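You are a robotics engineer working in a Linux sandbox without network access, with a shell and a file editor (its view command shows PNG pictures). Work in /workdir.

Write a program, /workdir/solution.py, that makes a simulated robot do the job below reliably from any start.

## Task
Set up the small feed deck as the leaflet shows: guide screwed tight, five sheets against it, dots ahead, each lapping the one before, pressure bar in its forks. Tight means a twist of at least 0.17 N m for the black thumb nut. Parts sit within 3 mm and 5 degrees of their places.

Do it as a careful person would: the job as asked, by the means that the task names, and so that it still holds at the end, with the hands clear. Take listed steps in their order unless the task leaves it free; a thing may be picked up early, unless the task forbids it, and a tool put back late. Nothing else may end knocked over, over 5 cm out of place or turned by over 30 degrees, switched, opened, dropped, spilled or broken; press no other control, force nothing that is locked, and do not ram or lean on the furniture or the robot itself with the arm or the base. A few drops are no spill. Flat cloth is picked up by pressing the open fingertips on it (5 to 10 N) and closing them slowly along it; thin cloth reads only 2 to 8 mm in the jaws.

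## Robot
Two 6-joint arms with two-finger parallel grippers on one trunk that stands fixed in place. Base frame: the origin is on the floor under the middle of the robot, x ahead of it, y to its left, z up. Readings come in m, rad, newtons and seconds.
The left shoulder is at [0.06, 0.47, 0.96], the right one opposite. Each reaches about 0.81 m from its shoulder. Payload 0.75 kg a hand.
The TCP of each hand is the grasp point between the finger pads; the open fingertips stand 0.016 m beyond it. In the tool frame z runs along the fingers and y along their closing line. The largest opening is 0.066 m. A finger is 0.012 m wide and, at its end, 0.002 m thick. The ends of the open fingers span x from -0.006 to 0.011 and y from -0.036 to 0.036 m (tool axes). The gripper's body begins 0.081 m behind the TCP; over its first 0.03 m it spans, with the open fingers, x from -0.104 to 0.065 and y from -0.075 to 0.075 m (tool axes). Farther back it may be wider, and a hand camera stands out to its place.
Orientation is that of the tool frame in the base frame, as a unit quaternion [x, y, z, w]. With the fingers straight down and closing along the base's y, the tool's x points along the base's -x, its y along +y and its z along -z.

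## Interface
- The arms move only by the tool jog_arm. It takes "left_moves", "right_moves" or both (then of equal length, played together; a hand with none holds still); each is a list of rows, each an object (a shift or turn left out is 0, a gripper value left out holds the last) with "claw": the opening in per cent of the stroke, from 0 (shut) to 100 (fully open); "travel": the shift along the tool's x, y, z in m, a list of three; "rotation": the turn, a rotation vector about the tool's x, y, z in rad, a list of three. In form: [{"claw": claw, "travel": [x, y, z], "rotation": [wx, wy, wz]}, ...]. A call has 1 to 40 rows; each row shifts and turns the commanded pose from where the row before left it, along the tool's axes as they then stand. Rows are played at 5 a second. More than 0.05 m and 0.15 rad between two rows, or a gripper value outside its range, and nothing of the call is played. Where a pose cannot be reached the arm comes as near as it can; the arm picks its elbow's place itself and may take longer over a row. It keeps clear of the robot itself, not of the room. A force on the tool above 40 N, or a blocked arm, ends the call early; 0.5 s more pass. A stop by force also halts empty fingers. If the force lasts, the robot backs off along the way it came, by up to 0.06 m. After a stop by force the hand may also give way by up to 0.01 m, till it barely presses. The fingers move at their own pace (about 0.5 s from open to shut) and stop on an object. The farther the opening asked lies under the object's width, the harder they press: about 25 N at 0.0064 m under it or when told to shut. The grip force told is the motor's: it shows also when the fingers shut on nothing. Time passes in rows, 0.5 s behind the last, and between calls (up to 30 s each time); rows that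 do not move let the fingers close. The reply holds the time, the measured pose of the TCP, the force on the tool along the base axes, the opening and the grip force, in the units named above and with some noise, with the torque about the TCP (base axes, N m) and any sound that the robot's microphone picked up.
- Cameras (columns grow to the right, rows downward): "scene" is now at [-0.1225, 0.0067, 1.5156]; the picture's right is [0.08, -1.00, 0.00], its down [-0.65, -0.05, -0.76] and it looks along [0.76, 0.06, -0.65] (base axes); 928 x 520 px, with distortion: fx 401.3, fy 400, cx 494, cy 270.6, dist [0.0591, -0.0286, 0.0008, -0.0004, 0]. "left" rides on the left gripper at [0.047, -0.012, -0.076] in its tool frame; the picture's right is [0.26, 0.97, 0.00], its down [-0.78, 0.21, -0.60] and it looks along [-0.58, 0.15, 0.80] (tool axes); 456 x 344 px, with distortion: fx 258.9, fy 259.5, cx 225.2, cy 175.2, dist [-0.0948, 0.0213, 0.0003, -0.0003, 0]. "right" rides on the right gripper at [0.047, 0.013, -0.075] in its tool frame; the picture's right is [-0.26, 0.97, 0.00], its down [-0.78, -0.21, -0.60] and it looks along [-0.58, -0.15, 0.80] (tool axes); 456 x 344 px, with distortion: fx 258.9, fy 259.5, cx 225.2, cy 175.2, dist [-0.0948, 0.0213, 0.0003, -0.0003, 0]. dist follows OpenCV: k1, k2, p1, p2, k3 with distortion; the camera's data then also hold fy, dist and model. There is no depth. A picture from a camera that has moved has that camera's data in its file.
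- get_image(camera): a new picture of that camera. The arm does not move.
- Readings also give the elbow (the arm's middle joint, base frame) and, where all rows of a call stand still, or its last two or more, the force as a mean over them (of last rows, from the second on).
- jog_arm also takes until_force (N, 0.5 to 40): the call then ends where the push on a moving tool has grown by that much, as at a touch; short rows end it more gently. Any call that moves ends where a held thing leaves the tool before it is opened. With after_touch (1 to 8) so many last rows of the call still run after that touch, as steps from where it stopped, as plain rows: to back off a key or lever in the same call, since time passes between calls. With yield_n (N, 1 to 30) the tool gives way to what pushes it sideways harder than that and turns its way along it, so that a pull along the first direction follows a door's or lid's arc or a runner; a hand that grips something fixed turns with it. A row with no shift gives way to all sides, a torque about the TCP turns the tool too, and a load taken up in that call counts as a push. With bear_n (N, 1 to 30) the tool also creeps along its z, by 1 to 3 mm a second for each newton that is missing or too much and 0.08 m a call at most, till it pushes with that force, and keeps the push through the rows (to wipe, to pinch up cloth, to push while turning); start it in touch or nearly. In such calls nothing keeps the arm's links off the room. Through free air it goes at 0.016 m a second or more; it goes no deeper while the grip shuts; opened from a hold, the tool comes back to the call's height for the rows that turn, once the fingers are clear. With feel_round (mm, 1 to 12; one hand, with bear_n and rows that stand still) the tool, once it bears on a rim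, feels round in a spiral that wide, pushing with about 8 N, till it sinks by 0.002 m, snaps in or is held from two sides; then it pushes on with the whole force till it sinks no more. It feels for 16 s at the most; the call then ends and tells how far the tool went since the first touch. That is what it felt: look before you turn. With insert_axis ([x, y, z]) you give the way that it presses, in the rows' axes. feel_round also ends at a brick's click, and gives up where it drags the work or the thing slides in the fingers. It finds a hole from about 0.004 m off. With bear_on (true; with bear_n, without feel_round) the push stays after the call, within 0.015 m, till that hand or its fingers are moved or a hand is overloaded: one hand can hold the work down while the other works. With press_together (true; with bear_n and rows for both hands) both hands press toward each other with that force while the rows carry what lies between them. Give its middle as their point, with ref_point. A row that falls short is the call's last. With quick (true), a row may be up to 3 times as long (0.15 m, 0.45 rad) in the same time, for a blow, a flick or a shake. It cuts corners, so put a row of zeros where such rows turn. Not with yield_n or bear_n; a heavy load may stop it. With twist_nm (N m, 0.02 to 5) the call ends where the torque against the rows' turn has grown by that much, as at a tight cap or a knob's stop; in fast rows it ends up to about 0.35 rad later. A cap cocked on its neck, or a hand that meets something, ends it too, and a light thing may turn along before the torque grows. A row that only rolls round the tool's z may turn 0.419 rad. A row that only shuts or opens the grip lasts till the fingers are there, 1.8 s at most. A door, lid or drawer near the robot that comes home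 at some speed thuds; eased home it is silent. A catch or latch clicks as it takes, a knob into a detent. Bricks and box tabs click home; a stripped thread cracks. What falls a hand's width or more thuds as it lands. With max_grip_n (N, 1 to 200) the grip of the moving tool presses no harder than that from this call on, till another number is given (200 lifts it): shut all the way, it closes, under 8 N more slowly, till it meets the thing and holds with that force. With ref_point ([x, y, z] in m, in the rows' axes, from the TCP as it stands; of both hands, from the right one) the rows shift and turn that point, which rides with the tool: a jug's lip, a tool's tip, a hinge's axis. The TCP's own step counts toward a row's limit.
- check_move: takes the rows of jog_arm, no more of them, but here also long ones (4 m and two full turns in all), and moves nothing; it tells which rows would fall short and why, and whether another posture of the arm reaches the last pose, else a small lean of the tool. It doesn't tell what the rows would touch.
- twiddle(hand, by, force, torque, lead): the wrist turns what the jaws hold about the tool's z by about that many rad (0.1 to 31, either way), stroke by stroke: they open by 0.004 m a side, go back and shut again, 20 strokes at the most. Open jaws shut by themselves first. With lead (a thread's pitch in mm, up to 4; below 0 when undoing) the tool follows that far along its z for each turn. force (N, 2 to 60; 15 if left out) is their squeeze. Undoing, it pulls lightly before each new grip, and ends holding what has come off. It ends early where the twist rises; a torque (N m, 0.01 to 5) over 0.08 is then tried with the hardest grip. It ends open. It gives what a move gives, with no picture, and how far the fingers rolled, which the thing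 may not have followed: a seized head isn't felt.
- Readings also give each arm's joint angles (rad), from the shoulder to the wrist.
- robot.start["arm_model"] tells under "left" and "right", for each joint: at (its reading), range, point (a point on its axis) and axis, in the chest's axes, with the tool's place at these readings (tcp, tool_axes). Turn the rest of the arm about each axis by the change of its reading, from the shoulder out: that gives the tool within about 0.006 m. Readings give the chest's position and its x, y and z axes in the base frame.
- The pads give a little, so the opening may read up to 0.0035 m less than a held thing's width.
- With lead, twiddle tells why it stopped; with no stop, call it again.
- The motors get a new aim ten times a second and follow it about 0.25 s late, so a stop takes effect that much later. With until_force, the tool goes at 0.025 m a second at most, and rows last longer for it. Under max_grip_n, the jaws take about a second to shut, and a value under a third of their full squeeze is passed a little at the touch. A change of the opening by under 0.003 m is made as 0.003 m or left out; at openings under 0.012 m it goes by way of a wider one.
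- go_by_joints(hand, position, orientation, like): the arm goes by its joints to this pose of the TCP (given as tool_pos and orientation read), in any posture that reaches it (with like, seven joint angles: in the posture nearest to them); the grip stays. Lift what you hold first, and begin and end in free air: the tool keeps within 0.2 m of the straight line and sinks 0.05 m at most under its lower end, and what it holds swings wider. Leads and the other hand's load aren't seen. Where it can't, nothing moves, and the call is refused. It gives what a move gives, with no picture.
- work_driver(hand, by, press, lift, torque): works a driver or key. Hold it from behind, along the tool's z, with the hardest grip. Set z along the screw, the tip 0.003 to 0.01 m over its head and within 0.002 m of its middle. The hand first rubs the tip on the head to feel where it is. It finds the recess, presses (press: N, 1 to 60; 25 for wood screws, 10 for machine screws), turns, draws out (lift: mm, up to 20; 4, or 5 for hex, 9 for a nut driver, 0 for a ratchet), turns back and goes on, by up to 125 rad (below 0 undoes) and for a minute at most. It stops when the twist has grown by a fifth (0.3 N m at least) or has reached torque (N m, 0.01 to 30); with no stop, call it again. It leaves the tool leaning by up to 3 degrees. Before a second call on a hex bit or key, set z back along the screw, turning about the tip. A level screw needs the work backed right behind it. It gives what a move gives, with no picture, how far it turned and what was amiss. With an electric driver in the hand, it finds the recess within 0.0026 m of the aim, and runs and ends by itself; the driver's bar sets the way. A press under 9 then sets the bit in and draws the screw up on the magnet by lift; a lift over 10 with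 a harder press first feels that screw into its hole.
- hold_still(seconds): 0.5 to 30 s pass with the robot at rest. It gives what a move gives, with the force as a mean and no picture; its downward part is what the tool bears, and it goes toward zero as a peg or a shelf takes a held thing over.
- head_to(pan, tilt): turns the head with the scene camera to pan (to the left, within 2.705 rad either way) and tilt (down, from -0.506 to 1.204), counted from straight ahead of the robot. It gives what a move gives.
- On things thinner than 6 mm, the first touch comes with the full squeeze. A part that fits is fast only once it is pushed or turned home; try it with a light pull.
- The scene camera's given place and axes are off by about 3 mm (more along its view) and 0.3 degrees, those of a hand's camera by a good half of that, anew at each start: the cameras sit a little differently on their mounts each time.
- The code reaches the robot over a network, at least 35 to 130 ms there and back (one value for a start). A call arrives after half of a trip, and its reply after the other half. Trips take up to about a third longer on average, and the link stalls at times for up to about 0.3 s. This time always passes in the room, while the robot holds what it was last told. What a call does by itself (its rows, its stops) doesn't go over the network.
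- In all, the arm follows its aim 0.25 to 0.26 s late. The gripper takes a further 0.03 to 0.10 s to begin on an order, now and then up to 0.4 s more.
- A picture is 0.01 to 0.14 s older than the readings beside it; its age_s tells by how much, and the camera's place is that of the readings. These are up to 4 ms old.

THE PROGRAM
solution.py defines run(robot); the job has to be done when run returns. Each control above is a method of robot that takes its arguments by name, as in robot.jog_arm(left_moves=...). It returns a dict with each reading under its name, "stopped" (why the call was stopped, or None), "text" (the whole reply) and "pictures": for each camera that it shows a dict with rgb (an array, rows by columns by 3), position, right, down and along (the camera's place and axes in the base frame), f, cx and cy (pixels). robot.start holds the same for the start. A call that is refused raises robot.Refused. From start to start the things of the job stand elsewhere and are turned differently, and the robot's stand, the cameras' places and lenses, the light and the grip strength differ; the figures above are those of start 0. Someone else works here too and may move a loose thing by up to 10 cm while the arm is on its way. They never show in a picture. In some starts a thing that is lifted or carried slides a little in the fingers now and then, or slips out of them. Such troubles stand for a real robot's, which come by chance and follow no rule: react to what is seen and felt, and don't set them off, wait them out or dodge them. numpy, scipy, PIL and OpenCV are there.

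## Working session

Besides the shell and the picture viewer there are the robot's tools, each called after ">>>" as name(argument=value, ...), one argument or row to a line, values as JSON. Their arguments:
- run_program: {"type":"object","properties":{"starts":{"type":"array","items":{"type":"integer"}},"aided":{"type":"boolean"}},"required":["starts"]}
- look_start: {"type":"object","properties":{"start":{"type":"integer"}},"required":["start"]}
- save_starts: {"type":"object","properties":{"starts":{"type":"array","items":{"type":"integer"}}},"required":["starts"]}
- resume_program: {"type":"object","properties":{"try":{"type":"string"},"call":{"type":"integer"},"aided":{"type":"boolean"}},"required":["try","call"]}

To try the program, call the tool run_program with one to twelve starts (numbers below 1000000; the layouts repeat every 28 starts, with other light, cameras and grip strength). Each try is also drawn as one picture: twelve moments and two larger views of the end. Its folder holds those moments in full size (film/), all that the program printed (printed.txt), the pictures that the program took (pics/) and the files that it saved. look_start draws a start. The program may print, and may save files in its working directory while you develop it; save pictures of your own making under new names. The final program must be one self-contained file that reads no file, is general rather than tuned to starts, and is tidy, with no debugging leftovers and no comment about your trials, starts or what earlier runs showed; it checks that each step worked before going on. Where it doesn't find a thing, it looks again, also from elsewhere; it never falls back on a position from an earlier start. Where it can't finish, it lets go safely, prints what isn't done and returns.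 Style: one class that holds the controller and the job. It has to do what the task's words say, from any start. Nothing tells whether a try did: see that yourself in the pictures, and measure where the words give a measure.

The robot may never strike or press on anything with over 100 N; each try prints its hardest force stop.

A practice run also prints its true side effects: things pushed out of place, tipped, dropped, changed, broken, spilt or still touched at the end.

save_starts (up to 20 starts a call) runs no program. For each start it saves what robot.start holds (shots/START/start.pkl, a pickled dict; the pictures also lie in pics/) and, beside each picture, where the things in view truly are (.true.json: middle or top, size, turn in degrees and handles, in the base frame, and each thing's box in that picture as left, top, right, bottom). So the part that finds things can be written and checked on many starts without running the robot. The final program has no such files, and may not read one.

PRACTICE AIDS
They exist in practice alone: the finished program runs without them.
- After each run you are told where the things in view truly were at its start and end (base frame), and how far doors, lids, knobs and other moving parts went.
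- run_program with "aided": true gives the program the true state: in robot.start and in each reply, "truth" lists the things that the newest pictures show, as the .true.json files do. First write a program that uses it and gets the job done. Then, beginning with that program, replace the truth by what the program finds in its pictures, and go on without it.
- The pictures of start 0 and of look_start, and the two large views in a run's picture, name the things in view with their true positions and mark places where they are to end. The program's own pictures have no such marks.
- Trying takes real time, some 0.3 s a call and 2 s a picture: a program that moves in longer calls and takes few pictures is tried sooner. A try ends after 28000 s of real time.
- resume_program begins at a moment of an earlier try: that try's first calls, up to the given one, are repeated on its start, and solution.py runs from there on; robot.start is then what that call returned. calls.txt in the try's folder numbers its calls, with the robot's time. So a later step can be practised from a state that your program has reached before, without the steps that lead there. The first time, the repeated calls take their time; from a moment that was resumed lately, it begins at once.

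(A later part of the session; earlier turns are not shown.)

```bash
cd /workdir; cat job1.py
```

```text
# ---------------------------------------------------------------- what the readings miss

# The error of an arm: its joints' offsets, a shift and turn of its base, a shift of the tool,
# and a shift and turn that hold only near the present posture.
ERROR_SIZES = np.array([0.012, 0.015, 0.015, 0.05, 0.05, 0.05] + [0.007] * 3 + [0.005] * 3 + [0.001] * 3
                       + [0.0007] * 3 + [0.003] * 3)


def error_slopes(pose):
    """How the errors other than the joints' shift and turn the tool."""
    eye, zero = np.eye(3), np.zeros((3, 3))
    lever = np.cross(eye, pose[:3, 3] - [0.45, 0, 0.78]).T
    return np.block([[eye, lever, pose[:3, :3], eye, zero], [zero, eye, zero, zero, eye]])


def true_of(arm, read):
    pose, _ = forward(arm.side, joints_for(arm.side, read) + arm.error[:6])
    return nudged(pose, error_slopes(pose) @ arm.error[6:], pose[:3, 3])


def as_mounted(arm, pose):
    return nudged(pose, -error_slopes(pose) @ arm.error[6:], pose[:3, 3])


def joints_to(arm, target):
    """The joint readings at which the tool truly stands at the target, or as near as it reaches."""
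    return joints_for(arm.side, drawn_in(arm.side, as_mounted(arm, target), WRIST_REACH + 0.005)) - arm.error[:6]


def strain(arm, tool):
    """The cost of a pose for an arm, which grows toward the end of its reach and near the robot's own plate."""
    if np.linalg.norm(wrist_of(arm.side, tool)) > WRIST_REACH + 0.04:
        return np.inf
    pose = as_mounted(arm, tool)
    reach, joints = np.linalg.norm(wrist_of(arm.side, pose)), joints_for(arm.side, pose) - arm.error[:6]
    if reach > WRIST_REACH or np.any(joints < JOINT_LOW) or np.any(joints > JOINT_HIGH):
        return np.inf
    room = distances([ARM_PLATE], carry(forward(arm.side, joints)[0], OPEN_HAND)).min() if tool[0, 3] < 0.33 else 1
    return (max(reach - 0.565, 0) / 0.025) ** 2 + max(abs(joints[5]) - 2, 0) + (max(0.022 - room, 0) / 0.005) ** 2


class FeedDeckJob:
    """Controls both arms and sets up the feed deck."""

    def __init__(self, robot):
        self.robot = robot
        self.arms = [self.new_arm('left', -1), self.new_arm('right', 1)]
        self.deck = None
        self.parts, self.stands = [], []
        self.setbacks = 0
        self.chance = np.random.default_rng(0)

    def new_arm(self, name, side):
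        start = self.robot.start
        read = self.reading(start, name)
        mount = inverse(read) @ make_view(start['pictures'][name]).pose
        return SimpleNamespace(name=name, side=side, read=read, aim=read, tool=read, given_mount=mount, mount=mount,
                               width=start[name + '_gripper_width'], angles=start[name + '_joint angles'],
                               parked=False, aim_known=False, held=None, grip=None, grip_width=None, origin=None,
                               lead=np.zeros(6), error=np.zeros(len(ERROR_SIZES)), doubt=np.diag(ERROR_SIZES ** 2))

    # ------------------------------------------------------------ readings

    @staticmethod
    def reading(reply, name):
        return frame(reply[name + '_tool_pos'], Rotation.from_quat(reply[name + '_orientation']).as_matrix())

    def note(self, arm, read):
        """Takes in a new reading of the tool's pose; what was known only of the old posture fades."""
        step = gap(arm.read, read)
        fade = np.ones(len(ERROR_SIZES))
        fade[-6:] = np.exp(-(np.linalg.norm(step[:3]) + 0.2 * np.linalg.norm(step[3:])) / 0.2)
        arm.error = arm.error * fade
        arm.doubt = arm.doubt * np.outer(fade, fade) + np.diag((1 - fade ** 2) * ERROR_SIZES ** 2)
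        arm.read, arm.tool = read, true_of(arm, read)
        if arm.held:
            arm.held.pose = arm.tool @ inverse(arm.grip)

    def take_in(self, arm, reply):
        self.note(arm, self.reading(reply, arm.name))
        arm.width, arm.angles = reply[arm.name + '_gripper_width'], reply[arm.name + '_joint angles']
        return reply

    @staticmethod
    def holds(arm, kind):
        return max(kind.width - 0.0045, 0.0008) < arm.width < kind.width + 0.004

    # ------------------------------------------------------------ moving

    def play(self, arm, aims, **options):
        """Takes the commanded pose through these poses; a number among them is an opening."""
        rows = []
        for aim in aims:
            if np.isscalar(aim):
                rows.append({'claw': float(np.clip(100 * aim / FULL_OPENING, 0, 100))})
                continue
            for pose in between(arm.aim, aim, 0.049, 0.148):
                step = inverse(arm.aim) @ pose
                rows.append({'travel': step[:3, 3].tolist(), 'rotation': turn_of(step).tolist()})
                arm.aim = pose
        for first in range(0, len(rows), 40):
            reply = self.take_in(arm, self.robot.jog_arm(**{arm.name + '_moves': rows[first:first + 40]}, **options))
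            if reply['stopped']:
                self.forget_aim(arm)
                break
            if 'out of reach' in reply['text']:
                arm.aim, arm.aim_known = forward(arm.side, joints_for(arm.side, arm.read) + arm.lead)[0], False
        if arm.held and not self.holds(arm, arm.held.kind):
            part, arm.held = arm.held, None
            part.lost = True
            raise RuntimeError('the %s slipped out of the fingers' % part.kind.name)
        return reply

    @staticmethod
    def forget_aim(arm):
        """After a stop the commanded pose is about where the tool is, and known only roughly."""
        arm.aim, arm.lead, arm.aim_known = arm.read, np.zeros(6), False

    def renew_aim(self, arm):
        """Sets the commanded pose anew. Needs free air."""
        aim = forward(arm.side, joints_for(arm.side, arm.read) + SAG)[0]
        try:
            self.take_in(arm, self.robot.go_by_joints(
                hand=arm.name, position=aim[:3, 3].tolist(), like=list(arm.angles),
                orientation=Rotation.from_matrix(aim[:3, :3]).as_quat().tolist()))
        except self.robot.Refused:
            return
        arm.aim, arm.lead, arm.aim_known = aim, SAG, True

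    def steer(self, arm, path, **options):
        """Goes through joint readings, leading each joint by the play that its friction gives it."""
        arm.parked = False
        start = joints = joints_for(arm.side, arm.read)
        way, aims = np.zeros(6), []
        for wanted in path:
            if not np.isscalar(wanted):
                moving = np.abs(wanted - joints) * JOINT_LEVER > 0.3 * MM
                way, joints = np.where(moving, np.sign(wanted - joints), way), np.where(moving, wanted, joints)
                wanted = forward(arm.side, wanted + arm.lead + way * JOINT_PLAY)[0]
            aims.append(wanted)
        return self.play(arm, aims, **options), start, way

    def glide(self, arm, path, **options):
        """Steers through free air, and learns where the middle of each joint's play now lies."""
        reply, start, way = self.steer(arm, path, **options)
        if reply['stopped']:
            raise RuntimeError('the %s arm was stopped: %s' % (arm.name, reply['stopped']))
        miss = gap(arm.read, arm.aim)
        if np.linalg.norm(miss[:3]) > 0.06 or np.linalg.norm(miss[3:]) > 0.25:
            self.forget_aim(arm)
            raise RuntimeError('the %s arm did not follow' % arm.name)
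        joints = joints_for(arm.side, arm.read)
        off = joints_for(arm.side, arm.aim) - joints - arm.lead
        slid = np.clip(way * (joints - start) / JOINT_PLAY - 0.2, 0, 0.8)
        arm.lead = arm.lead + np.where(np.abs(off) > JOINT_PLAY, 0.8 * (off - np.sign(off) * JOINT_PLAY),
                                       slid * (off - way * JOINT_PLAY))
        return reply

    def follow(self, arm, poses, **options):
        return self.glide(arm, [pose if np.isscalar(pose) else joints_to(arm, pose) for pose in poses], **options)

    def go(self, arm, target, pace=0.035, **options):
        return self.follow(arm, between(arm.tool, target, pace), **options)

    def correction(self, arm, target, weights):
        """Joint readings that mend the tool's error with little movement of the stiffest joints."""
        joints = joints_for(arm.side, arm.read)
        slopes = forward(arm.side, joints)[1] * weights[:, None]
        miss, cost = gap(arm.tool, target) * weights, (8 * JOINT_PLAY * JOINT_LEVER) ** 2
        step = np.linalg.solve(slopes.T @ slopes + np.diag(cost), slopes.T @ miss)
        cost = np.where(np.abs(step) * JOINT_LEVER > 0.4 * MM, cost, 1e3)
        return joints + np.linalg.solve(slopes.T @ slopes + np.diag(cost), slopes.T @ miss)

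    def settle(self, arm, target, level=0.7, height=1.0, yaw=1.0, tries=8):
        """Corrects the tool's pose till it is within these limits (mm and degrees); level may be a pair for x and y."""
        weights = 0.7 * MM / np.r_[np.r_[level * np.ones(2), height] * MM, np.radians([1.2, 1.2, yaw])]
        for attempt in range(tries + 1):
            miss = gap(arm.tool, target) * weights / (0.7 * MM)
            if max(np.hypot(*miss[:2]), abs(miss[2]), np.hypot(*miss[3:5]), abs(miss[5])) < 1 + 0.06 * attempt:
                return True
            if attempt < tries:
                self.glide(arm, [self.correction(arm, target, weights)])
        return False

    def reach(self, arm, target, *limits):
        """Settles the tool at a target that it has to get to."""
        lead = arm.lead
        if not self.settle(arm, target, *limits, tries=10) and np.linalg.norm(gap(arm.tool, target)[:3]) > 3 * MM:
            arm.lead = lead
            self.steer(arm, [joints_for(arm.side, arm.read)])
            raise RuntimeError('the %s hand does not get where it should' % arm.name)

    def stir(self, arm, radius, twist, turns=3):
        """Circles the tool level from the wrist, out to a radius and back, while it twists to and fro."""
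        joints = joints_for(arm.side, arm.read)
        slopes = forward(arm.side, joints)[1][[0, 1, 5], 3:]
        shares = np.linspace(0, 1, 9 * turns + 1)[1:]
        reach, angles = radius * np.abs(np.sin(np.pi * shares)) ** 0.7, 2 * np.pi * turns * shares
        steps = np.c_[reach * np.cos(angles), reach * np.sin(angles), twist * np.sin(1.67 * angles)]
        steps[-1] = 0
        self.steer(arm, [joints + np.r_[0, 0, 0, np.linalg.solve(slopes, step)] for step in steps])

    def travel(self, arm, target):
        """Goes up, across and down to a pose, with the other arm out of the way."""
        for other in self.arms:
            if other is not arm and not other.parked:
                self.park(other)
        self.cross(arm, target)

    def route(self, arm, target, height):
        """The poses of a way up, across at this height or above, and down."""
        stops = [shifted(pose, UP * max(self.ground() + height - pose[2, 3], 0)) for pose in (arm.tool, target)]
        first, last = (np.r_[pose[:3, 3], joints_to(arm, pose)] for pose in stops)
        stops[1:1] = [frame(stop[:3], forward(arm.side, stop[3:])[0][:3, :3])
                      for stop in np.linspace(first, last, int(np.abs(last - first)[[3, 8]].sum() / 1.7) + 2)[1:-1]]
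        across = [pose for start, end in zip(stops, stops[1:]) for pose in between(start, end, 0.03)]
        return between(arm.tool, stops[0], 0.025), [stops[0]] + across, between(stops[-1], target, 0.025)

    def cross(self, arm, target):
        """Goes up, across and down to a pose; what the hand holds is carried no higher than it must be."""
        step, heights, points = gap(arm.tool, target), [0.125], hand_points(arm.width)[0]
        if np.linalg.norm(step[:2]) < 0.015 and np.linalg.norm(step[3:]) < 0.15:
            heights = [0.0]
        elif arm.held:
            heights = np.arange(0.06, 0.16, 0.012)
            points = np.vstack([points, carry(inverse(arm.grip), outline_of(arm.held.solids, 15 * MM))])
        for height in heights:
            up, across, down = self.route(arm, target, height)
            if all(distances(self.obstacles(arm.held), carry(pose, points)).min() > 0.016 for pose in across):
                break
        if not arm.aim_known:
            self.follow(arm, up)
            self.renew_aim(arm)
            up = []
        self.follow(arm, up + across + down)

    def park(self, arm):
        self.cross(arm, frame([0.3, -0.52 * arm.side, 1.08], DOWN))
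        arm.parked = True

    def ground(self):
        return TABLE_HEIGHT if self.deck is None else self.deck[2, 3]

    # ------------------------------------------------------------ looking

    def look(self, arm):
        """A picture from the hand's camera, with the pose that this camera truly has."""
        view = make_view(self.robot.get_image(camera=arm.name)['pictures'][arm.name])
        self.note(arm, view.pose @ inverse(arm.given_mount))
        view.pose = arm.tool @ arm.mount
        hide_fingers(view, arm.mount, arm.width)
        return view

    def bodies(self, but=None):
        """The board, the stands of the sheets, and the parts whose places are known."""
        parts = [(part.solids, part.pose) for part in self.parts if part is not but and not part.lost]
        return [(BOARD, self.deck)] + self.stands + parts

    def scenery(self):
        return [(LEAFLET[0], self.deck @ LEAFLET[1]), ARM_PLATE]

    def obstacles(self, but=None):
        if self.deck is None:
            return []
        return [(DECK, self.deck)] + self.scenery() + self.bodies(but)

    def locate_hand(self, arm, view):
        """Corrects the arm's errors by how the deck lies in a picture of its camera."""
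        pivot, others = arm.tool[:3, 3], self.scenery() + self.bodies()
        deck = [(DECK, self.deck)] + [(part.solids, part.pose) for part in self.parts if part.landmark]
        slopes = np.c_[forward(arm.side, joints_for(arm.side, arm.tool))[1], error_slopes(arm.tool)]
        spread = slopes @ arm.doubt @ slopes.T
        angle = max(np.sqrt(np.trace(spread[3:, 3:])), np.sqrt(np.trace(spread[:3, :3])) / 0.3)
        step, reaches = np.zeros(6), (7, 4, 2.5, 2)
        if angle > 0.015:
            aim = search_aim(view, deck, others, min(3 * angle, 0.15))
            step, reaches = np.r_[np.cross(aim, pivot - view.pose[:3, 3]), aim], (12, 10, 8, 6, 4, 2.5, 2)
        fit = fit_edges(view, deck, others, pivot, spread, reaches, step=step, along=True)
        if fit.share < 0.33 and len(fit.good) > 150 and angle <= 0.015:
            raise RuntimeError('the deck is not where it should be')
        if fit.share < 0.58 or fit.count < 30:
            return False
        gain = arm.doubt @ slopes.T @ np.linalg.inv(spread)
        wanted, before = inverse(nudged(np.eye(4), fit.step, pivot)) @ arm.tool, arm.error
        for _ in range(3):
            arm.error = before + gain @ (gap(true_of(arm, arm.read), wanted) + slopes @ (arm.error - before))
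        arm.doubt = arm.doubt - gain @ (spread - fit.spread) @ gain.T
        self.note(arm, arm.read)
        view.pose = arm.tool @ arm.mount
        return True

    def viewpoint(self, arm, point, height, swing=0.0, pitch=0.0, roll=0.0):
        """A pose with the tool this high over the board from which the hand's camera sees a point."""
        way = point - shoulder_of(arm.side)
        axes = tool_axes(np.arctan2(way[1], way[0]) + swing, pitch, roll)
        along, offset = axes @ arm.mount[:3, 2], axes @ arm.mount[:3, 3]
        eye = point + along * (self.ground() + height + offset[2] - point[2]) / along[2]
        pose = drawn_in(arm.side, frame(eye - offset, axes), WRIST_REACH - 0.01)
        return shifted(pose, UP * max(PLATE_TOP + 0.05 - pose[2, 3], 0) * (pose[0, 3] < PLATE_FRONT + 0.13))

    def observe(self, point, height=0.125, swing=0.0):
        """A picture of a point from the nearer hand; the one that is out already counts as a little nearer."""
        arm = min(self.arms, key=lambda arm: np.linalg.norm(point - shoulder_of(arm.side)) + 0.1 * arm.parked)
        poses = [self.viewpoint(arm, point, height, swing + more) for more in (0, 0.5, -0.5, 1.0, -1.0)]
        beside = point[None] - [0.035, 0, 0.01]
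        self.travel(arm, min(poses, key=lambda pose: screened([ARM_PLATE], (pose @ arm.mount)[:3, 3], beside)[0]))
        view = self.look(arm)
        self.locate_hand(arm, view)
        return view

    def calibrate(self, arm):
        """Learns where the camera sits on the hand, and how the arm's readings err, from views of the deck."""
        shots, mounts = [], [arm.given_mount]
        middle = carry(self.deck, [0.01, 0, BED * MM])
        for height, swing, pitch, roll in ((0.2, 0, 0, 0), (0.14, 0.5, 0.3, 0), (0.16, -0.5, -0.1, 0.15), (0.14, 0, 0.2, -0.25)):
            self.travel(arm, self.viewpoint(arm, middle, height, swing * arm.side, pitch, roll * arm.side))
            self.take_in(arm, self.robot.hold_still(seconds=0.5))
            shots.append(make_view(self.robot.get_image(camera=arm.name)['pictures'][arm.name]))
            mounts.append(inverse(arm.read) @ shots[-1].pose)
        arm.given_mount = nudged(mounts[0], np.mean([gap(mounts[0], mount) for mount in mounts], 0), mounts[0][:3, 3])
        arm.mount = mount_from_fingers(shots, arm.given_mount)
        seen = 0
        for view in shots:
            self.note(arm, view.pose @ inverse(arm.given_mount))
            view.pose = arm.tool @ arm.mount
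            hide_fingers(view, arm.mount, arm.width)
            seen += self.locate_hand(arm, view)
        return seen >= 3

    def overview(self, pan=0.0, tilt=0.95):
        """A picture from the head with both arms out of the way."""
        for arm in self.arms:
            if not arm.parked:
                self.park(arm)
        self.robot.head_to(pan=pan, tilt=tilt)
        return make_view(self.robot.get_image(camera='scene')['pictures']['scene'])

    def deck_in(self, view):
        """The pose of the deck in a picture from the head, or None. Once it is known, its height stays."""
        known, best = [] if self.deck is None else [self.deck], (0, None)
        found = search_level(view, DECK, frame([0.48, 0, self.ground()]), [], (0.2, 0.3), np.radians([0, -5, 5, -10, 10]), width=2.0)
        for pose in known + likeliest(found, 3):
            fit = fit_edges(view, [(DECK, pose)], [(BOARD, pose)] + self.parts_on_deck(pose), pose[:3, 3],
                            spread_of(20, 0.1 if known else 15, 0.2, 4), (5, 4, 3, 2, 2), 6 * MM, along=True)
            if fit.share > 0.45 and fit.count > 1.05 * best[0]:
                pose = nudged(pose, fit.step, pose[:3, 3])
                best = fit.count, frame(pose[:3, 3], about('z', yaw_of(pose)))
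        return best[1]

    def on_deck(self):
        """The parts that lie on the deck, or were last seen there."""
        return [part for part in self.parts if part.pose is not None and part.pose[2, 3] > self.ground() + 0.03
                and distances([(DECK_BLOCK, self.deck)], part.pose[None, :3, 3]) < 0.05]

    def parts_on_deck(self, deck):
        return [(part.solids, deck @ inverse(self.deck) @ part.pose) for part in self.on_deck() if not part.lost]

    def find_deck(self):
        """Finds the deck from the head, if need be with the head turned; what lies on a shifted deck goes along."""
        for pan, tilt in ((0.0, 0.95), (0.2, 0.85), (-0.2, 1.05)):
            view = self.overview(pan, tilt)
            deck = self.deck_in(view)
            if deck is None:
                continue
            if self.deck is None:
                self.deck = deck
            elif np.linalg.norm(gap(self.deck, deck)[:2]) > 5 * MM or abs(gap(self.deck, deck)[5]) > 0.02:
                deck[2, 3] = self.ground()
                for part in self.on_deck():
                    part.pose = deck @ inverse(self.deck) @ part.pose
                self.deck = deck
                for arm in self.arms:
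                    arm.doubt = arm.doubt + np.diag(ERROR_SIZES ** 2 * (np.arange(len(ERROR_SIZES)) >= 6))
            return view
        raise RuntimeError('the deck was not found')
```

```bash
cd /workdir; cat job2.py
```

```text
    # ------------------------------------------------------------ finding the parts

    def shown_edges(self, part, view):
        """Points on those edges of the deck and the other parts that a picture truly shows."""
        edges = expected_edges(view, [(DECK, self.deck)] + self.bodies(part)[1:], [(BOARD, self.deck)], 2 * MM)
        if len(edges.points) == 0:
            return edges.points
        offsets, sureness = find_edges(view, edges, 2)
        return edges.points[(sureness > 0.5) & (np.abs(offsets) < 1.2)]

    def fit_part(self, part, view, pose, spread, reaches, shown=np.zeros((0, 3))):
        """The pose near a given one at which a part fits a picture best, and how well.

        It must not stand steeply, its ends must show too, and the shown edges of other things must not lie behind it.
        """
        fit = fit_edges(view, [(part.solids, pose)], self.obstacles(part), pose[:3, 3], spread, reaches, 2 * MM)
        pose = nudged(pose, fit.step, pose[:3, 3])
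        found = SimpleNamespace(pose=without_roll(pose) if part.kind is KINDS.bar else pose, share=0.0, score=0.0)
        if fit.count >= 20 and found.pose[2, 2] > 0.9:
            crosswise = fit.good[np.abs(fit.edges.tangents @ pose[:3, 0]) < 0.7]
            behind = max(screened([(part.solids, found.pose)], view.pose[:3, 3], shown).sum() - 0.15 * len(fit.good), 0)
            found.share = min(fit.count / (len(fit.good) + behind), (crosswise.sum() + 6) / (len(crosswise) + 6) + 0.2)
            found.score = fit.count - 0.3 * (len(fit.good) - fit.count) - behind
        return found

    def let_down(self, part, pose):
        """How a part would lie on the things under it at the place and heading of a pose."""
        axes, below = about('z', yaw_of(pose)), [(DECK, self.deck)] + self.bodies(part)
        underside, weight = underside_of(part.solids), outline_of(part.solids, 5 * MM).mean(0)
        for _ in range(2):
            offsets = underside @ axes.T
            tops = np.maximum(tops_under(below, np.r_[pose[:2, 3], self.ground()] + offsets), self.ground())
            height, *slopes = linprog([1, *(axes @ weight)[:2]], -np.c_[np.ones(len(offsets)), offsets[:, :2]],
                                      offsets[:, 2] - tops, bounds=[(None, None), (-0.6, 0.6), (-0.6, 0.6)]).x
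            axes = turn(np.arctan([slopes[1], -slopes[0], 0])) @ axes
            if np.hypot(*slopes) < 0.15:
                break
        return frame([*pose[:2, 3], height], axes)

    def resting(self, part, pose, view):
        """How a part that a picture shows at this pose would lie on the things under it."""
        sight = pose[:3, 3] - view.pose[:3, 3]
        for _ in range(2):
            rest = self.let_down(part, pose)
            pose = frame(pose[:3, 3] + sight * (rest[2, 3] - pose[2, 3]) / sight[2], rest[:3, :3])
        return pose

    def spot(self, part, view, guesses, least):
        """Takes the pose of a part from the best of some guesses, the first by preference, if a picture bears it out."""
        mates = [other.pose[:3, 3] for other in self.parts if other is not part and other.kind is part.kind and not other.lost]
        guesses = [guess for guess in guesses if all(np.linalg.norm(guess[:3, 3] - mate) > 8 * MM for mate in mates)]
        if not guesses:
            return False
        near, shown = is_near(view, guesses[0]), self.shown_edges(part, view)
        usual = spread_of(4, 0.5, 0.3, 1) if part.kind.round else spread_of(4, 2, 2 if near else 0.7, 3)

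        def fit_from(pose):
            spread = usual if is_level(pose) else spread_of(4, 2, 5, 3)
            return self.fit_part(part, view, pose, spread, (7, 5, 3, 2, 2) if near else (3, 2.5, 2, 2), shown)

        fits = [fit_from(guess) for guess in guesses]
        best = max(fits, key=lambda fit: (fit.share >= least, fit.score * (1.05 if fit is fits[0] else 1)))
        for _ in range(3 if part.kind.twins and part.solids is part.kind.solids else 0):
            twin = max((fit_from(best.pose @ twin) for twin in part.kind.twins), key=lambda fit: fit.score)
            if twin.score <= best.score * (1.0 if part.lost else 1.1) or twin.share < part.kind.shows + CLEARLY:
                break
            best = twin
        rest = self.resting(part, best.pose, view)
        if abs(rest[2, 3] - best.pose[2, 3]) < 4 * MM:
            rested = self.fit_part(part, view, rest, spread_of(3, 0.3, 0.3, 2), (4, 3, 2, 2), shown)
            best = rested if rested.share > best.share - 0.05 else best
        if best.share >= least:
            part.pose, part.lost = best.pose, False
        return best.share >= least

    def recognise(self, part, view):
        """Whether a picture from a hand shows a part about where it is thought to lie; notes where exactly."""
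        found = search_level(view, part.solids, part.pose, self.obstacles(part), (0.015, 0.015),
                             np.radians([0] if part.kind.round else (0, -3, 3)))
        part.lost = not self.spot(part, view, [part.pose] + likeliest(found, 1), part.kind.shows)
        return not part.lost

    def scan(self, part, view, middle, span, yaws):
        """Guesses for a part that lies on the bare board within a span of a point, turned by one of these degrees."""
        pose = self.deck @ part.kind.lying
        pose[:2, 3] = middle[:2]
        taken = [(DECK_BLOCK, self.deck)] + self.scenery() + self.bodies(part)[1:] + part.decoys
        yaws = np.radians([0] if part.kind.round else yaws)
        return likeliest(search_level(view, part.solids, pose, [(BOARD, self.deck)], span, yaws, taken), 4)

    def toss(self, part, view, last, level, yaw):
        """Guesses for a part that fell about this far (m and rad) from a pose, whatever it came to lie on."""
        found = []
        for x, y, angle in self.chance.normal(size=(150 if part.kind.round else 500, 3)) * (level, level, yaw):
            pose = self.let_down(part, nudged(last, np.r_[x, y, 0, 0, 0, angle], last[:3, 3]))
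            found += search_level(view, part.solids, pose, self.obstacles(part), (0.01, 0.01), [0],
                                  self.scenery() + part.decoys, 4.5 if is_near(view, last) else 1.5)
        return likeliest(found, 6)

    def outlooks(self, part):
        """Pictures that may show a lost part, each with guesses for it: first round where it last was, then all over."""
        head, last, turns = self.overview(), part.pose, np.arange(-44, 45, 4)
        if last is not None:
            point, turns = np.r_[last[:2, 3], self.ground() + 0.02], turns + np.degrees(yaw_of(inverse(self.deck) @ last))
            yield head, self.scan(part, head, point, (0.12, 0.12), turns)
            yield head, [part.goal] + self.toss(part, head, last, 0.03, 0.2)
            view = self.observe(point, 0.16)
            yield view, [part.goal] + self.scan(part, view, point, (0.12, 0.12), turns) + self.toss(part, view, last, 0.03, 0.2)
            yield head, self.toss(part, head, last, 0.07, 0.6)
        yield head, self.scan(part, head, self.deck[:3, 3], WHOLE_BOARD, (0, -4, 4))
        for point in [carry(self.deck, [x, y, 0]) for y in (-0.24, 0.24, -0.36) for x in (-0.09, 0.1)]:
            view = self.observe(point, 0.16)
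            yield view, self.scan(part, view, point, (0.12, 0.12), turns)
        yield head, self.scan(part, head, self.deck[:3, 3], WHOLE_BOARD, np.arange(-88, 89, 5))

    def search(self, part):
        """Looks for a lost part from the head and from the hands, and makes sure of it from near."""
        part.solids, part.decoys, last = part.kind.solids, [], part.pose
        for view, guesses in self.outlooks(part):
            if self.spot(part, view, guesses + [self.resting(part, guess, view) for guess in guesses], part.kind.shows + 0.08):
                seen, part.lost = part.pose, True
                for swing in (0, 0.5):
                    part.pose = last
                    view = self.observe(seen[:3, 3], swing=swing)
                    part.pose = seen
                    if self.recognise(part, view):
                        return
                part.pose = last
                part.decoys.append((NUT, shifted(seen, -7 * MM * UP)))
        raise RuntimeError('the %s was not found' % part.kind.name)

    def survey(self):
        """Finds the deck and what parts the head can see, and calibrates both hands."""
        self.deck, self.parts, self.stands = None, [], []
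        view = self.find_deck()
        for kind, count in ((KINDS.sheet, 5), (KINDS.bar, 1), (KINDS.guide, 1), (KINDS.nut, 2)):
            for _ in range(count):
                part = SimpleNamespace(kind=kind, solids=kind.solids, pose=None, home=None, goal=None, task=None,
                                       lost=True, placed=False, landmark=False, decoys=[], bad_grips=[])
                self.parts.append(part)
                self.spot(part, view, self.scan(part, view, self.deck[:3, 3], WHOLE_BOARD, (0, -4, 4)), kind.shows + CLEARLY)
        self.stands = [(STAND, frame([*part.pose[:2, 3], self.ground()], self.deck[:3, :3]))
                       for part in self.parts if part.kind is KINDS.sheet and not part.lost]
        for arm in self.arms:
            if not self.calibrate(arm):
                raise RuntimeError('the %s hand could not see the deck' % arm.name)

    def lies_at(self, part, place):
        """Looks, from up to three sides, whether a part that is thought to be near a place lies within its limits.

        One that was seen there before, or has been tried often, is given a little more room.
        """
        miss = gap(place, part.pose)
        if np.linalg.norm(miss[:3]) > 0.013 or np.linalg.norm(miss[3:5 if part.kind.round else 6]) > 0.2:
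            return False
        misses, excess, room = [], np.inf, min(1 + 0.2 * part.placed + 0.06 * self.setbacks, 1.35)
        part.solids, part.pose = part.kind.fitted, place
        for swing in (0, 0.5, -0.5):
            part.lost = False
            if self.recognise(part, self.observe(part.pose[:3, 3], swing=swing)):
                misses.append(gap(place, part.pose))
                part.pose = nudged(place, np.mean(misses, 0), place[:3, 3])
                excess = misfit(part.kind, part.pose, place) / room
                if excess < 1 or excess > 2.5 or len(misses) > 1:
                    break
        part.lost, part.placed = not misses, excess < 1
        part.solids = part.kind.fitted if part.placed else part.kind.solids
        if part.lost:
            raise RuntimeError('the %s is not to be seen at its place' % part.kind.name)
        return part.placed

    def confirm(self, part, place):
        part.pose = place
        if not self.lies_at(part, place):
            raise RuntimeError('the %s does not lie at its place' % part.kind.name)

    # ------------------------------------------------------------ planning

    def clear(self, tool, opening, part, pose):
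        """Whether the hand keeps off all things, with the part at this pose."""
        points, margins = hand_points(opening)
        itself = [] if any(arm.held is part for arm in self.arms) else [(part.solids, pose)]
        return bool(np.all(distances(self.obstacles(part) + itself, carry(tool, points)) > margins))

    def cheapest(self, arm, part, grip, poses, opening):
        """Of some poses of a part, each with its cost, the best at which an arm can hold it by a grip."""
        priced = [(cost + strain(arm, pose @ grip), pose) for cost, pose in poses]
        for cost, pose in sorted(priced, key=lambda pair: pair[0]):
            if cost < np.inf and self.clear(pose @ grip, opening, part, pose):
                return cost, pose
        return np.inf, None

    def plan_move(self, part, pose, place):
        """The best arm and grip that take a part from a pose to a place."""
        kind, best = part.kind, SimpleNamespace(cost=np.inf)
        starts, ends = [(cost, pose @ way) for cost, way in kind.ways], [(cost, place @ way) for cost, way in kind.releases]
        for cost, grip in sorted(kind.grips, key=lambda pair: pair[0]):
            cost += sum(2.0 for bad in part.bad_grips if np.linalg.norm(gap(bad, grip)[:3]) < 5 * MM)
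            for arm in self.arms:
                first, start = self.cheapest(arm, part, grip, starts, kind.opening) if cost < best.cost else (np.inf, None)
                if cost + first < best.cost:
                    second, end = self.cheapest(arm, part, grip, ends, kind.release)
                    if cost + first + second < best.cost:
                        best = SimpleNamespace(cost=cost + first + second, arm=arm, grip=grip, start=start, end=end,
                                               place=place, staged=False)
        return best

    def plan(self, part, place):
        """The first move on a part's way to its place: straight there, or to a stage where it is gripped anew."""
        best = self.plan_move(part, part.pose, place)
        if part.kind is KINDS.guide and not is_level(part.pose):
            best.cost += 3 * STAGING_COST
        for stage in [self.deck @ stage for stage in part.kind.stages]:
            outline = carry(stage, outline_of(part.solids, 10 * MM))
            if best.cost > STAGING_COST and distances(self.bodies(part)[1:], outline).min() > 4 * MM:
                first = self.plan_move(part, part.pose, stage)
                first.cost += STAGING_COST
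                first.cost += self.plan_move(part, stage, place).cost if first.cost < best.cost else 0
                if first.cost < best.cost:
                    best, first.staged = first, True
        return best

    def part_of(self, task):
        return next((part for part in self.parts if part.task == task), None)

    def part_for(self, task, kind, place):
        """The part that was chosen for a task, at first the spare one that is easiest to bring there; found if lost."""
        if not self.part_of(task):
            spare = [part for part in self.parts if part.kind is kind and part.task is None]
            min(spare, key=lambda part: np.inf if part.lost else min(self.plan_move(part, part.pose, place).cost, 99)).task = task
        part = self.part_of(task)
        part.goal = place
        if part.lost:
            self.search(part)
        return part

    # ------------------------------------------------------------ picking up and putting down

    def set_opening(self, arm, opening, **options):
        return self.play(arm, [opening], **options)

    def vantage(self, tool, part):
        """A pose above a grip from which the hand's camera sees what it grips."""
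        pose = shifted(tool, 0.05 * (UP - 0.8 * tool[:3, 2] * [1, 1, 0]))
        return pose if self.clear(shifted(pose, -0.01 * UP), FULL_OPENING, part, part.pose) else shifted(tool, 0.05 * UP)

    def let_go(self, arm, opening):
        """Opens the fingers, draws them up and opens them all the way."""
        arm.held = None
        self.set_opening(arm, opening)
        free = shifted(arm.tool, 0.02 * way_out(arm.tool))
        self.follow(arm, between(arm.tool, free, 0.007) + between(free, shifted(free, 0.03 * UP), 0.012) + [FULL_OPENING])

    def come_down(self, arm, part, grip, opening, watch=True):
        """Takes the empty hand, with this opening, down to its pose at a part; it watches that the part stays there."""
        for height, pace in ((18, 0.02), (3, 0.007)):
            above = shifted(part.pose @ grip, height * MM * way_out(part.pose @ grip))
            self.follow(arm, [opening] + between(arm.tool, above, pace))
            if height > 10:
                self.settle(arm, above, 1.5, 3, 1.5, tries=4)
            if watch:
                spread = spread_of(1.5, 0.3 if part.kind.round else 1.5, 0.3, 0.7)
                found = self.fit_part(part, self.look(arm), part.pose, spread, (5, 3, 2, 2))
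                if found.share > part.kind.shows - 0.1:
                    part.pose = found.pose
                elif self.setbacks % 3 < 2:
                    part.lost = True
                    raise RuntimeError('the %s is no longer under the hand' % part.kind.name)
        self.reach(arm, part.pose @ grip, 1.0, 0.8, 1.0)

    def pick(self, part, plan):
        """Looks at a part from just above, grips it and lifts it; gives False where it lies too far off for the plan."""
        arm, kind, way = plan.arm, part.kind, inverse(part.pose) @ plan.start
        grip = way @ plan.grip
        self.travel(arm, self.vantage(part.pose @ grip, part))
        view = self.look(arm)
        self.locate_hand(arm, view)
        if not self.recognise(part, view):
            raise RuntimeError('the %s is not where it should be' % kind.name)
        if misfit(kind, part.pose @ way, plan.start) > 2.5:
            return False
        part.bad_grips.append(plan.grip)
        self.come_down(arm, part, grip, kind.opening)
        spare = carry(inverse(part.pose) @ arm.tool, hand_points(kind.opening)[0])[:, 2].min()
        if kind is KINDS.sheet and spare > 0:
            self.steer(arm, [joints_to(arm, shifted(arm.tool, -(spare + 1.2 * MM) * UP))])
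        self.set_opening(arm, 0.0, max_grip_n=kind.force)
        if not self.holds(arm, kind):
            part.lost = True
            raise RuntimeError('the %s was not between the fingers' % kind.name)
        part.bad_grips.pop()
        part.home = part.pose if part.home is None else part.home
        part.pose, part.placed = part.pose @ way, False
        arm.held, arm.grip, arm.origin = part, inverse(part.pose) @ arm.tool, (part.pose, arm.tool)
        self.go(arm, shifted(arm.tool, 0.025 * UP), 0.008)
        arm.grip_width = arm.width
        return True

    def check_hold(self, arm):
        """Finds where the held part now sits in the fingers, and where the hand truly is."""
        part, view = arm.held, self.look(arm)
        self.locate_hand(arm, view)
        axes, pivot = np.kron(np.eye(2), part.pose[:3, :3]), carry(arm.tool, PAD)
        play, slide = (axes @ np.diag((np.array(sizes) * np.repeat([MM, np.pi / 180], 3)) ** 2) @ axes.T
                       for sizes in (part.kind.play, np.maximum(part.kind.play, (5, 0, 5, 0, 8, 0))))
        usual, slid = (fit_edges(view, [(part.solids, part.pose)], self.obstacles(part), pivot, spread, reaches, 2 * MM)
                       for spread, reaches in ((play, (6, 4, 3, 2, 2)), (slide, (22, 16, 12, 8, 5, 3, 2, 2))))
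        fit = slid if slid.share > usual.share + 0.15 and slid.count > max(usual.count, 60) else usual
        if fit.count >= 15:
            part.pose = nudged(part.pose, fit.step, pivot)
            arm.grip = inverse(part.pose) @ arm.tool

    def allow_for_slide(self, plan):
        """Chooses anew how to put the held part down, if it no longer sits in the fingers as planned."""
        arm, part, slide = plan.arm, plan.arm.held, gap(plan.grip, plan.arm.grip)
        if np.linalg.norm(slide[:3]) > 5 * MM or np.linalg.norm(slide[3:]) > 0.08:
            ends = [(cost, plan.place @ way) for cost, way in part.kind.releases]
            cost, plan.end = self.cheapest(arm, part, arm.grip, ends, part.kind.release)
            if cost == np.inf:
                raise RuntimeError('the %s sits askew in the fingers' % part.kind.name)
            plan.grip = arm.grip
            self.travel(arm, shifted(plan.end @ arm.grip, 0.032 * UP))

    @staticmethod
    def pried(arm, limit):
        """Whether the fingers stand farther apart than after the grip, by over this limit (mm)."""
        return arm.width > arm.grip_width + limit * MM

    def lower(self, arm, place, heights, level=0.8, yaw=0.5, prying=0.7):
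        """Takes the held part down through these heights (mm) over a place; tells whether nothing held it up.

        A part that is held up stops the hand, or pries the fingers apart by more than prying (mm).
        """
        lead = arm.lead
        for height in heights:
            target = shifted(place @ arm.grip, height * MM * UP)
            for limits in ((level, 1.0, yaw), (3, 3, 2)):
                self.settle(arm, target, *limits, tries=2)
                short = np.linalg.norm(np.minimum(gap(arm.tool, target)[:3], (1, 1, 0))) > 4.5 * MM
                if not short:
                    break
            if short or self.pried(arm, prying):
                arm.lead = lead
                self.steer(arm, [joints_for(arm.side, arm.read)])
                return False
        return True

    def insert(self, arm, place, heights, *limits):
        if not self.lower(arm, place, heights, *limits):
            raise RuntimeError('the %s is held up on its way down' % arm.held.kind.name)

    def put_down(self, arm, pose):
        """Lowers the held part to a pose, or till it meets what is under it, and lets go."""
        part = arm.held
        self.lower(arm, pose, (18, 12, 7, 3, 0.5), 1.2, 1.0)
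        self.let_go(arm, part.kind.release)

    def fetch(self, part, place):
        """Gets a part into the hand that can fit it, and holds it over its place."""
        for _ in range(5):
            plan = self.plan(part, place)
            if plan.cost == np.inf:
                part.lost = True
                raise RuntimeError('no hand can take the %s to its place' % part.kind.name)
            if not self.pick(part, plan):
                continue
            self.travel(plan.arm, shifted(plan.end @ plan.arm.grip, 0.032 * UP))
            self.check_hold(plan.arm)
            self.allow_for_slide(plan)
            if not plan.staged:
                return plan
            self.put_down(plan.arm, plan.end)
            part.pose = plan.place
        raise RuntimeError('the %s could not be passed on' % part.kind.name)
```

```bash
cd /workdir; cat job3.py main.py
```

```text
    # ------------------------------------------------------------ the guide

    def fit_guide(self):
        """Stirs the guide on the tops of the studs till both holes take them, and lowers it onto the bed."""
        place = self.deck @ GUIDE_PLACE
        guide = self.part_for('guide', KINDS.guide, place)
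        if not self.lies_at(guide, place):
            arm = self.fetch(guide, place).arm
            aim = place @ pose_at((0, 0, 2, -2)[self.setbacks % 4], 0, 0)
            self.insert(arm, aim, (26, 23, 20.5, 18), 0.8, 0.4, 1.5)
            for height, radius in ((16, 2.0), (14.5, 3.0), (13, 3.5)):
                self.stir(arm, radius * MM, 0.012)
                self.insert(arm, aim, [height], 1.5, 0.8, 2.0)
            self.insert(arm, place, [10], 2.0, 1.0)
            if not self.lower(arm, place, (7, 4, 0.5), 2.0, 1.0) and self.pried(arm, 0.7):
                raise RuntimeError('the guide is jammed on the studs')
            self.let_go(arm, guide.kind.release)
            self.confirm(guide, place)
        guide.pose = place

    # ------------------------------------------------------------ the nuts

    def on_thread(self, stud, turns):
        """The pose of a nut that has made so many turns on a stud."""
        return self.deck @ pose_at(*stud, BED + PLATE + max(THREAD - turns, 0))

    def set_nut(self, stud):
        """Puts a nut on the tip of a stud, where it drops onto the start of the thread."""
        top, start = self.deck @ pose_at(*stud, STUD_TOP), self.on_thread(stud, 0)
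        nut = self.part_for(stud, KINDS.nut, start)
        nut.turns = 0.0
        if self.lies_at(nut, start):
            return
        plan = self.fetch(nut, top)
        arm = plan.arm

        def sunk():
            return (top[2, 3] - nut.pose[2, 3]) / MM

        for _ in range(4):
            self.go(arm, shifted(plan.end @ arm.grip, 0.012 * UP), 0.01)
            self.check_hold(arm)
            self.insert(arm, plan.end, (9, 6, 3), 0.6, 3)
            self.steer(arm, [joints_to(arm, shifted(arm.tool, -depth * MM * UP)) for depth in (3, 6, 9)])
            if sunk() < 4:
                down = (-UP @ arm.tool[:3, :3]).tolist()
                self.play(arm, [arm.aim] * 5, bear_n=5, feel_round=4, insert_axis=down)
                self.forget_aim(arm)
            if sunk() >= 4:
                break
        else:
            raise RuntimeError('the nut did not find its stud')
        self.let_go(arm, nut.kind.release)
        self.confirm(nut, start)

    def plan_strokes(self, nut):
        """The arm and the grip that turn a nut farthest at a stroke, and the headings between which they do."""
        pace = np.radians(3)
        best, headings = SimpleNamespace(cost=np.inf), np.arange(-70, 71) * pace
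        for arm in self.arms:
            outward = nut.pose[:3, 3] - shoulder_of(arm.side)
            middle = np.argmin(np.abs(headings - np.arctan2(outward[1], outward[0]) + yaw_of(nut.pose)))
            for pitch, floor in STROKE_GRIPS:
                grip, ends = grip_at(-2 if pitch == 0 else 0, 0, floor, 0, pitch), []
                for way in (1, -1):
                    count = 0
                    for heading in headings[middle::way][:42 if pitch == 0 else 23]:
                        tool = nut.pose @ frame(axes=about('z', heading)) @ grip
                        if strain(arm, tool) == np.inf or not self.clear(tool, nut.kind.release, nut, nut.pose):
                            break
                        count += 1
                    ends.append(headings[middle] + way * pace * (count - 1))
                cost = 230 / (ends[0] - ends[1]) + 2 * pitch + 20 * floor if ends[0] > ends[1] + 0.4 else np.inf
                if cost < best.cost:
                    best = SimpleNamespace(cost=cost, arm=arm, grip=grip, first=ends[0], last=ends[1])
        return best

    def swing(self, nut, plan, heading, pace=0.13):
        """The tool's poses on its way round a nut to a heading."""
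        now = self.heading_on(nut, plan)
        return [nut.pose @ frame(axes=about('z', angle)) @ plan.grip
                for angle in np.linspace(now, heading, int(abs(heading - now) / pace) + 2)[1:]]

    @staticmethod
    def heading_on(nut, plan):
        middle = (plan.first + plan.last) / 2
        return middle + yaw_of(frame(axes=about('z', -middle)) @ inverse(nut.pose) @ plan.arm.tool @ inverse(plan.grip))

    def take_nut(self, nut, plan, heading):
        """Opens the fingers, swings them round a nut to a heading and grips it there."""
        for _ in range(3):
            poses = self.swing(nut, plan, heading)
            self.follow(plan.arm, [nut.kind.release] + poses)
            self.reach(plan.arm, poses[-1], 1.6, 1.6, 4)
            self.set_opening(plan.arm, 0.0, max_grip_n=nut.kind.force)
            if self.holds(plan.arm, nut.kind):
                return
        nut.lost = True
        raise RuntimeError('the nut was not between the fingers')

    def stroke(self, nut, plan, angle, pace=0.13, **options):
        """Turns the gripped nut clockwise by up to this angle; gives the twist at the end, or None after a stop."""
        start = self.heading_on(nut, plan)
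        poses = self.swing(nut, plan, max(start - angle, plan.last), pace)
        reply = self.steer(plan.arm, [joints_to(plan.arm, pose) for pose in poses], **options)[0]
        if reply['stopped'] and 'torque' not in reply['stopped']:
            raise RuntimeError('the turning of the nut was stopped: ' + reply['stopped'])
        nut.turns += (start - self.heading_on(nut, plan)) / (2 * np.pi)
        return None if reply['stopped'] else reply[plan.arm.name + '_wrist_torque'][2]

    def screw_nut(self, stud):
        """Runs a nut down stroke by stroke till it is snug, and then twists it tight with a fresh grip."""
        seat = self.on_thread(stud, THREAD)
        nut = self.part_for(stud, KINDS.nut, self.on_thread(stud, self.part_of(stud).turns))
        if np.linalg.norm(gap(nut.pose, seat)[:2]) > 8 * MM:
            self.set_nut(stud)
        nut.pose = seat
        plan = self.plan_strokes(nut)
        if plan.cost == np.inf:
            raise RuntimeError('no hand can turn the nut')
        nut.pose = self.on_thread(stud, min(nut.turns, THREAD - 1))
        arm, grip = plan.arm, frame(axes=about('z', plan.first)) @ plan.grip
        self.travel(arm, self.vantage(nut.pose @ grip, nut))
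        self.locate_hand(arm, self.look(arm))
        self.come_down(arm, nut, grip, nut.kind.release, watch=False)
        friction, twist, limit = [0.08], 0.0, max(nut.turns + 0.7, THREAD + 1.7)
        while twist < TIGHT or nut.turns < THREAD - 1:
            if nut.turns > limit:
                raise RuntimeError('the nut does not come tight')
            nut.pose = self.on_thread(stud, min(nut.turns, THREAD - 1))
            self.take_nut(nut, plan, plan.first)
            twist, idle = 0.0, self.stroke(nut, plan, 2 * np.pi, twist_nm=SNUG)
            if idle is None:
                self.take_nut(nut, plan, min(max(self.heading_on(nut, plan), plan.last + 0.7), plan.first))
                twist = (self.stroke(nut, plan, 0.5, 0.05) or 0.0) - np.median(friction)
            elif nut.turns < THREAD - 1:
                friction.append(idle)
        self.let_go(arm, nut.kind.release)
        self.confirm(nut, seat)
        nut.pose, nut.landmark = seat, True

    # ------------------------------------------------------------ the sheets and the bar

    def sheet_place(self, number):
        """Against the guide, with the tail at a red mark and the front edge on the sheet before."""
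        lap = np.degrees(np.arcsin(SHEET_THICKNESS / SHEET_STEP)) if number else 0.0
        return self.deck @ pose_at(TAILS[number] + SHEET_HALF_WIDTH, SHEET_Y, BELT, -90) @ raised_ways([0], [lap])[0][1]

    def push_sheet(self, sheet, place):
        """Pushes a sheet that lies a little short of its place ahead by its tail, with the shut fingertips."""
        short, aside = (inverse(self.deck)[:3, :3] @ gap(sheet.pose, place)[:3])[:2]
        if not 1.2 * MM < short < 0.012 or abs(aside) > 2.4 * MM or abs(gap(sheet.pose, place)[5]) > 0.06:
            return False
        level = frame([*sheet.pose[:2, 3], self.ground() + BELT * MM], about('z', yaw_of(sheet.pose)))
        options = [(cost + strain(arm, level @ tip), arm, level @ tip) for cost, tip in PUSH_TIPS for arm in self.arms
                   if self.clear(level @ tip, 0.0, sheet, sheet.pose)]
        cost, arm, start = min(options, key=lambda option: option[0], default=(np.inf, None, None))
        if cost == np.inf:
            return False
        self.travel(arm, self.vantage(start, sheet))
        self.locate_hand(arm, self.look(arm))
        self.come_down(arm, sheet, inverse(sheet.pose) @ start, 0.0, watch=False)
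        for left in (2.5, 1.0, 0.0):
            end = shifted(start, (PUSH_GAP * MM + short - left * MM) * self.deck[:3, 0])
            self.settle(arm, end, (0.5, 2), 1.5, 2, tries=3)
        self.go(arm, start, 0.004)
        self.let_go(arm, 0.0)
        return True

    def lay_sheet(self, sheet, place):
        """Lowers a sheet beside the guide, moves it up to the wall and lets go."""
        plan = self.fetch(sheet, place)
        arm, aside = plan.arm, shifted(plan.end, -2 * MM * self.deck[:3, 1])
        self.insert(arm, aside, (20, 12, 6), 1.2, 0.8, 2)
        self.check_hold(arm)
        self.insert(arm, aside, [1.5], 1.0, 0.6, 2)
        self.reach(arm, shifted(plan.end, 0.7 * MM * self.deck[:3, 1]) @ arm.grip, (0.6, 1.0), 1.4, 0.6)
        self.let_go(arm, sheet.kind.release)

    def fit_bar(self, bar, place):
        """Lowers the pressure bar into both forks."""
        plan = self.fetch(bar, place)
        self.insert(plan.arm, plan.end, (26, 20), 0.8, 0.3)
        self.check_hold(plan.arm)
        self.insert(plan.arm, plan.end, (17, 14), 0.7, 0.3)
        self.insert(plan.arm, plan.end, (10, 6, 3), 1.2, 0.5)
        self.settle(plan.arm, shifted(plan.end, MM * UP) @ plan.arm.grip, (1.5, 0.6), 1.5, 0.6, tries=5)
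        self.let_go(plan.arm, bar.kind.release)

    def put_aside(self, part):
        """Takes a part off the deck, back to where it first lay."""
        if part.lost:
            self.search(part)
        plan = self.fetch(part, part.home)
        self.put_down(plan.arm, plan.end)
        part.pose = part.home

    def lay(self, layer):
        """Sees to it that a sheet, or on top of them the bar, lies at its place. What is in its way is taken off first."""
        kind, place = (KINDS.sheet, self.sheet_place(layer)) if layer < len(TAILS) else (KINDS.bar, self.deck @ BAR_PLACE)
        part = self.part_for(layer, kind, place)
        if self.lies_at(part, place):
            return
        for other in [other for above in range(len(TAILS), layer, -1) for other in self.on_deck() if other.task == above]:
            self.put_aside(other)
        if kind is KINDS.bar:
            self.fit_bar(part, place)
        elif not self.push_sheet(part, place):
            self.lay_sheet(part, place)
        self.confirm(part, place)

    def stack(self, count, check=False):
        """Lays what is missing of so many layers; after a setback, or when asked to, it looks them all over again."""
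        for layer in range(count):
            if not (self.part_of(layer) and self.part_of(layer).placed):
                self.lay(layer)
        for layer in range(count if check or self.setbacks else 0):
            self.lay(layer)

    # ------------------------------------------------------------ the whole job

    def free_hands(self):
        """Puts back what a hand still holds, draws the hands up and opens them."""
        for arm in self.arms:
            if arm.held:
                pose, tool = arm.origin
                self.go(arm, shifted(arm.tool, 0.03 * UP), 0.01)
                self.travel(arm, shifted(tool, 0.03 * UP))
                arm.grip = inverse(pose) @ tool
                self.put_down(arm, shifted(pose, 2 * MM * UP))
            elif arm.tool[2, 3] < self.ground() + 0.1:
                self.let_go(arm, min(arm.width + 0.016, FULL_OPENING))
            elif arm.width < FULL_OPENING - 3 * MM:
                self.set_opening(arm, FULL_OPENING)

    def attempt(self, step, *arguments):
        """Tries a step till it works; after a setback it first frees the hands and looks at the deck anew."""
        reasons = []
        while len(reasons) < ATTEMPTS and all(reasons.count(reason) < REPEATS for reason in reasons):
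            self.setbacks = len(reasons)
            try:
                if self.setbacks:
                    self.free_hands()
                    self.find_deck()
                step(*arguments)
                return True
            except (RuntimeError, self.robot.Refused) as setback:
                print('Setback: %s.' % setback)
                reasons.append(str(setback))
        return False

    def steps(self):
        steps = [('finding the deck and the parts', self.survey), ('the guide on its studs', self.fit_guide)]
        for name, stud in zip(('far', 'near'), STUDS):
            steps += [('the %s nut on its stud' % name, self.set_nut, stud), ('the %s nut tight' % name, self.screw_nut, stud)]
        layers = ['sheet %d' % (number + 1) for number in range(len(TAILS))] + ['the pressure bar in its forks']
        steps += [(name, self.stack, number + 1) for number, name in enumerate(layers)]
        return steps + [('the last check of the sheets and the bar', self.stack, len(layers), True)]

    def withdraw(self):
        self.free_hands()
        for arm in self.arms:
            if not arm.parked:
                self.park(arm)

    def run(self):
        steps = self.steps()
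        while steps and self.attempt(*steps[0][1:]):
            steps.pop(0)
        self.attempt(self.withdraw)
        print('Not done: %s.' % ', '.join(step[0] for step in steps) if steps else 'The feed deck is set up.')


def run(robot):
    FeedDeckJob(robot).run()
```

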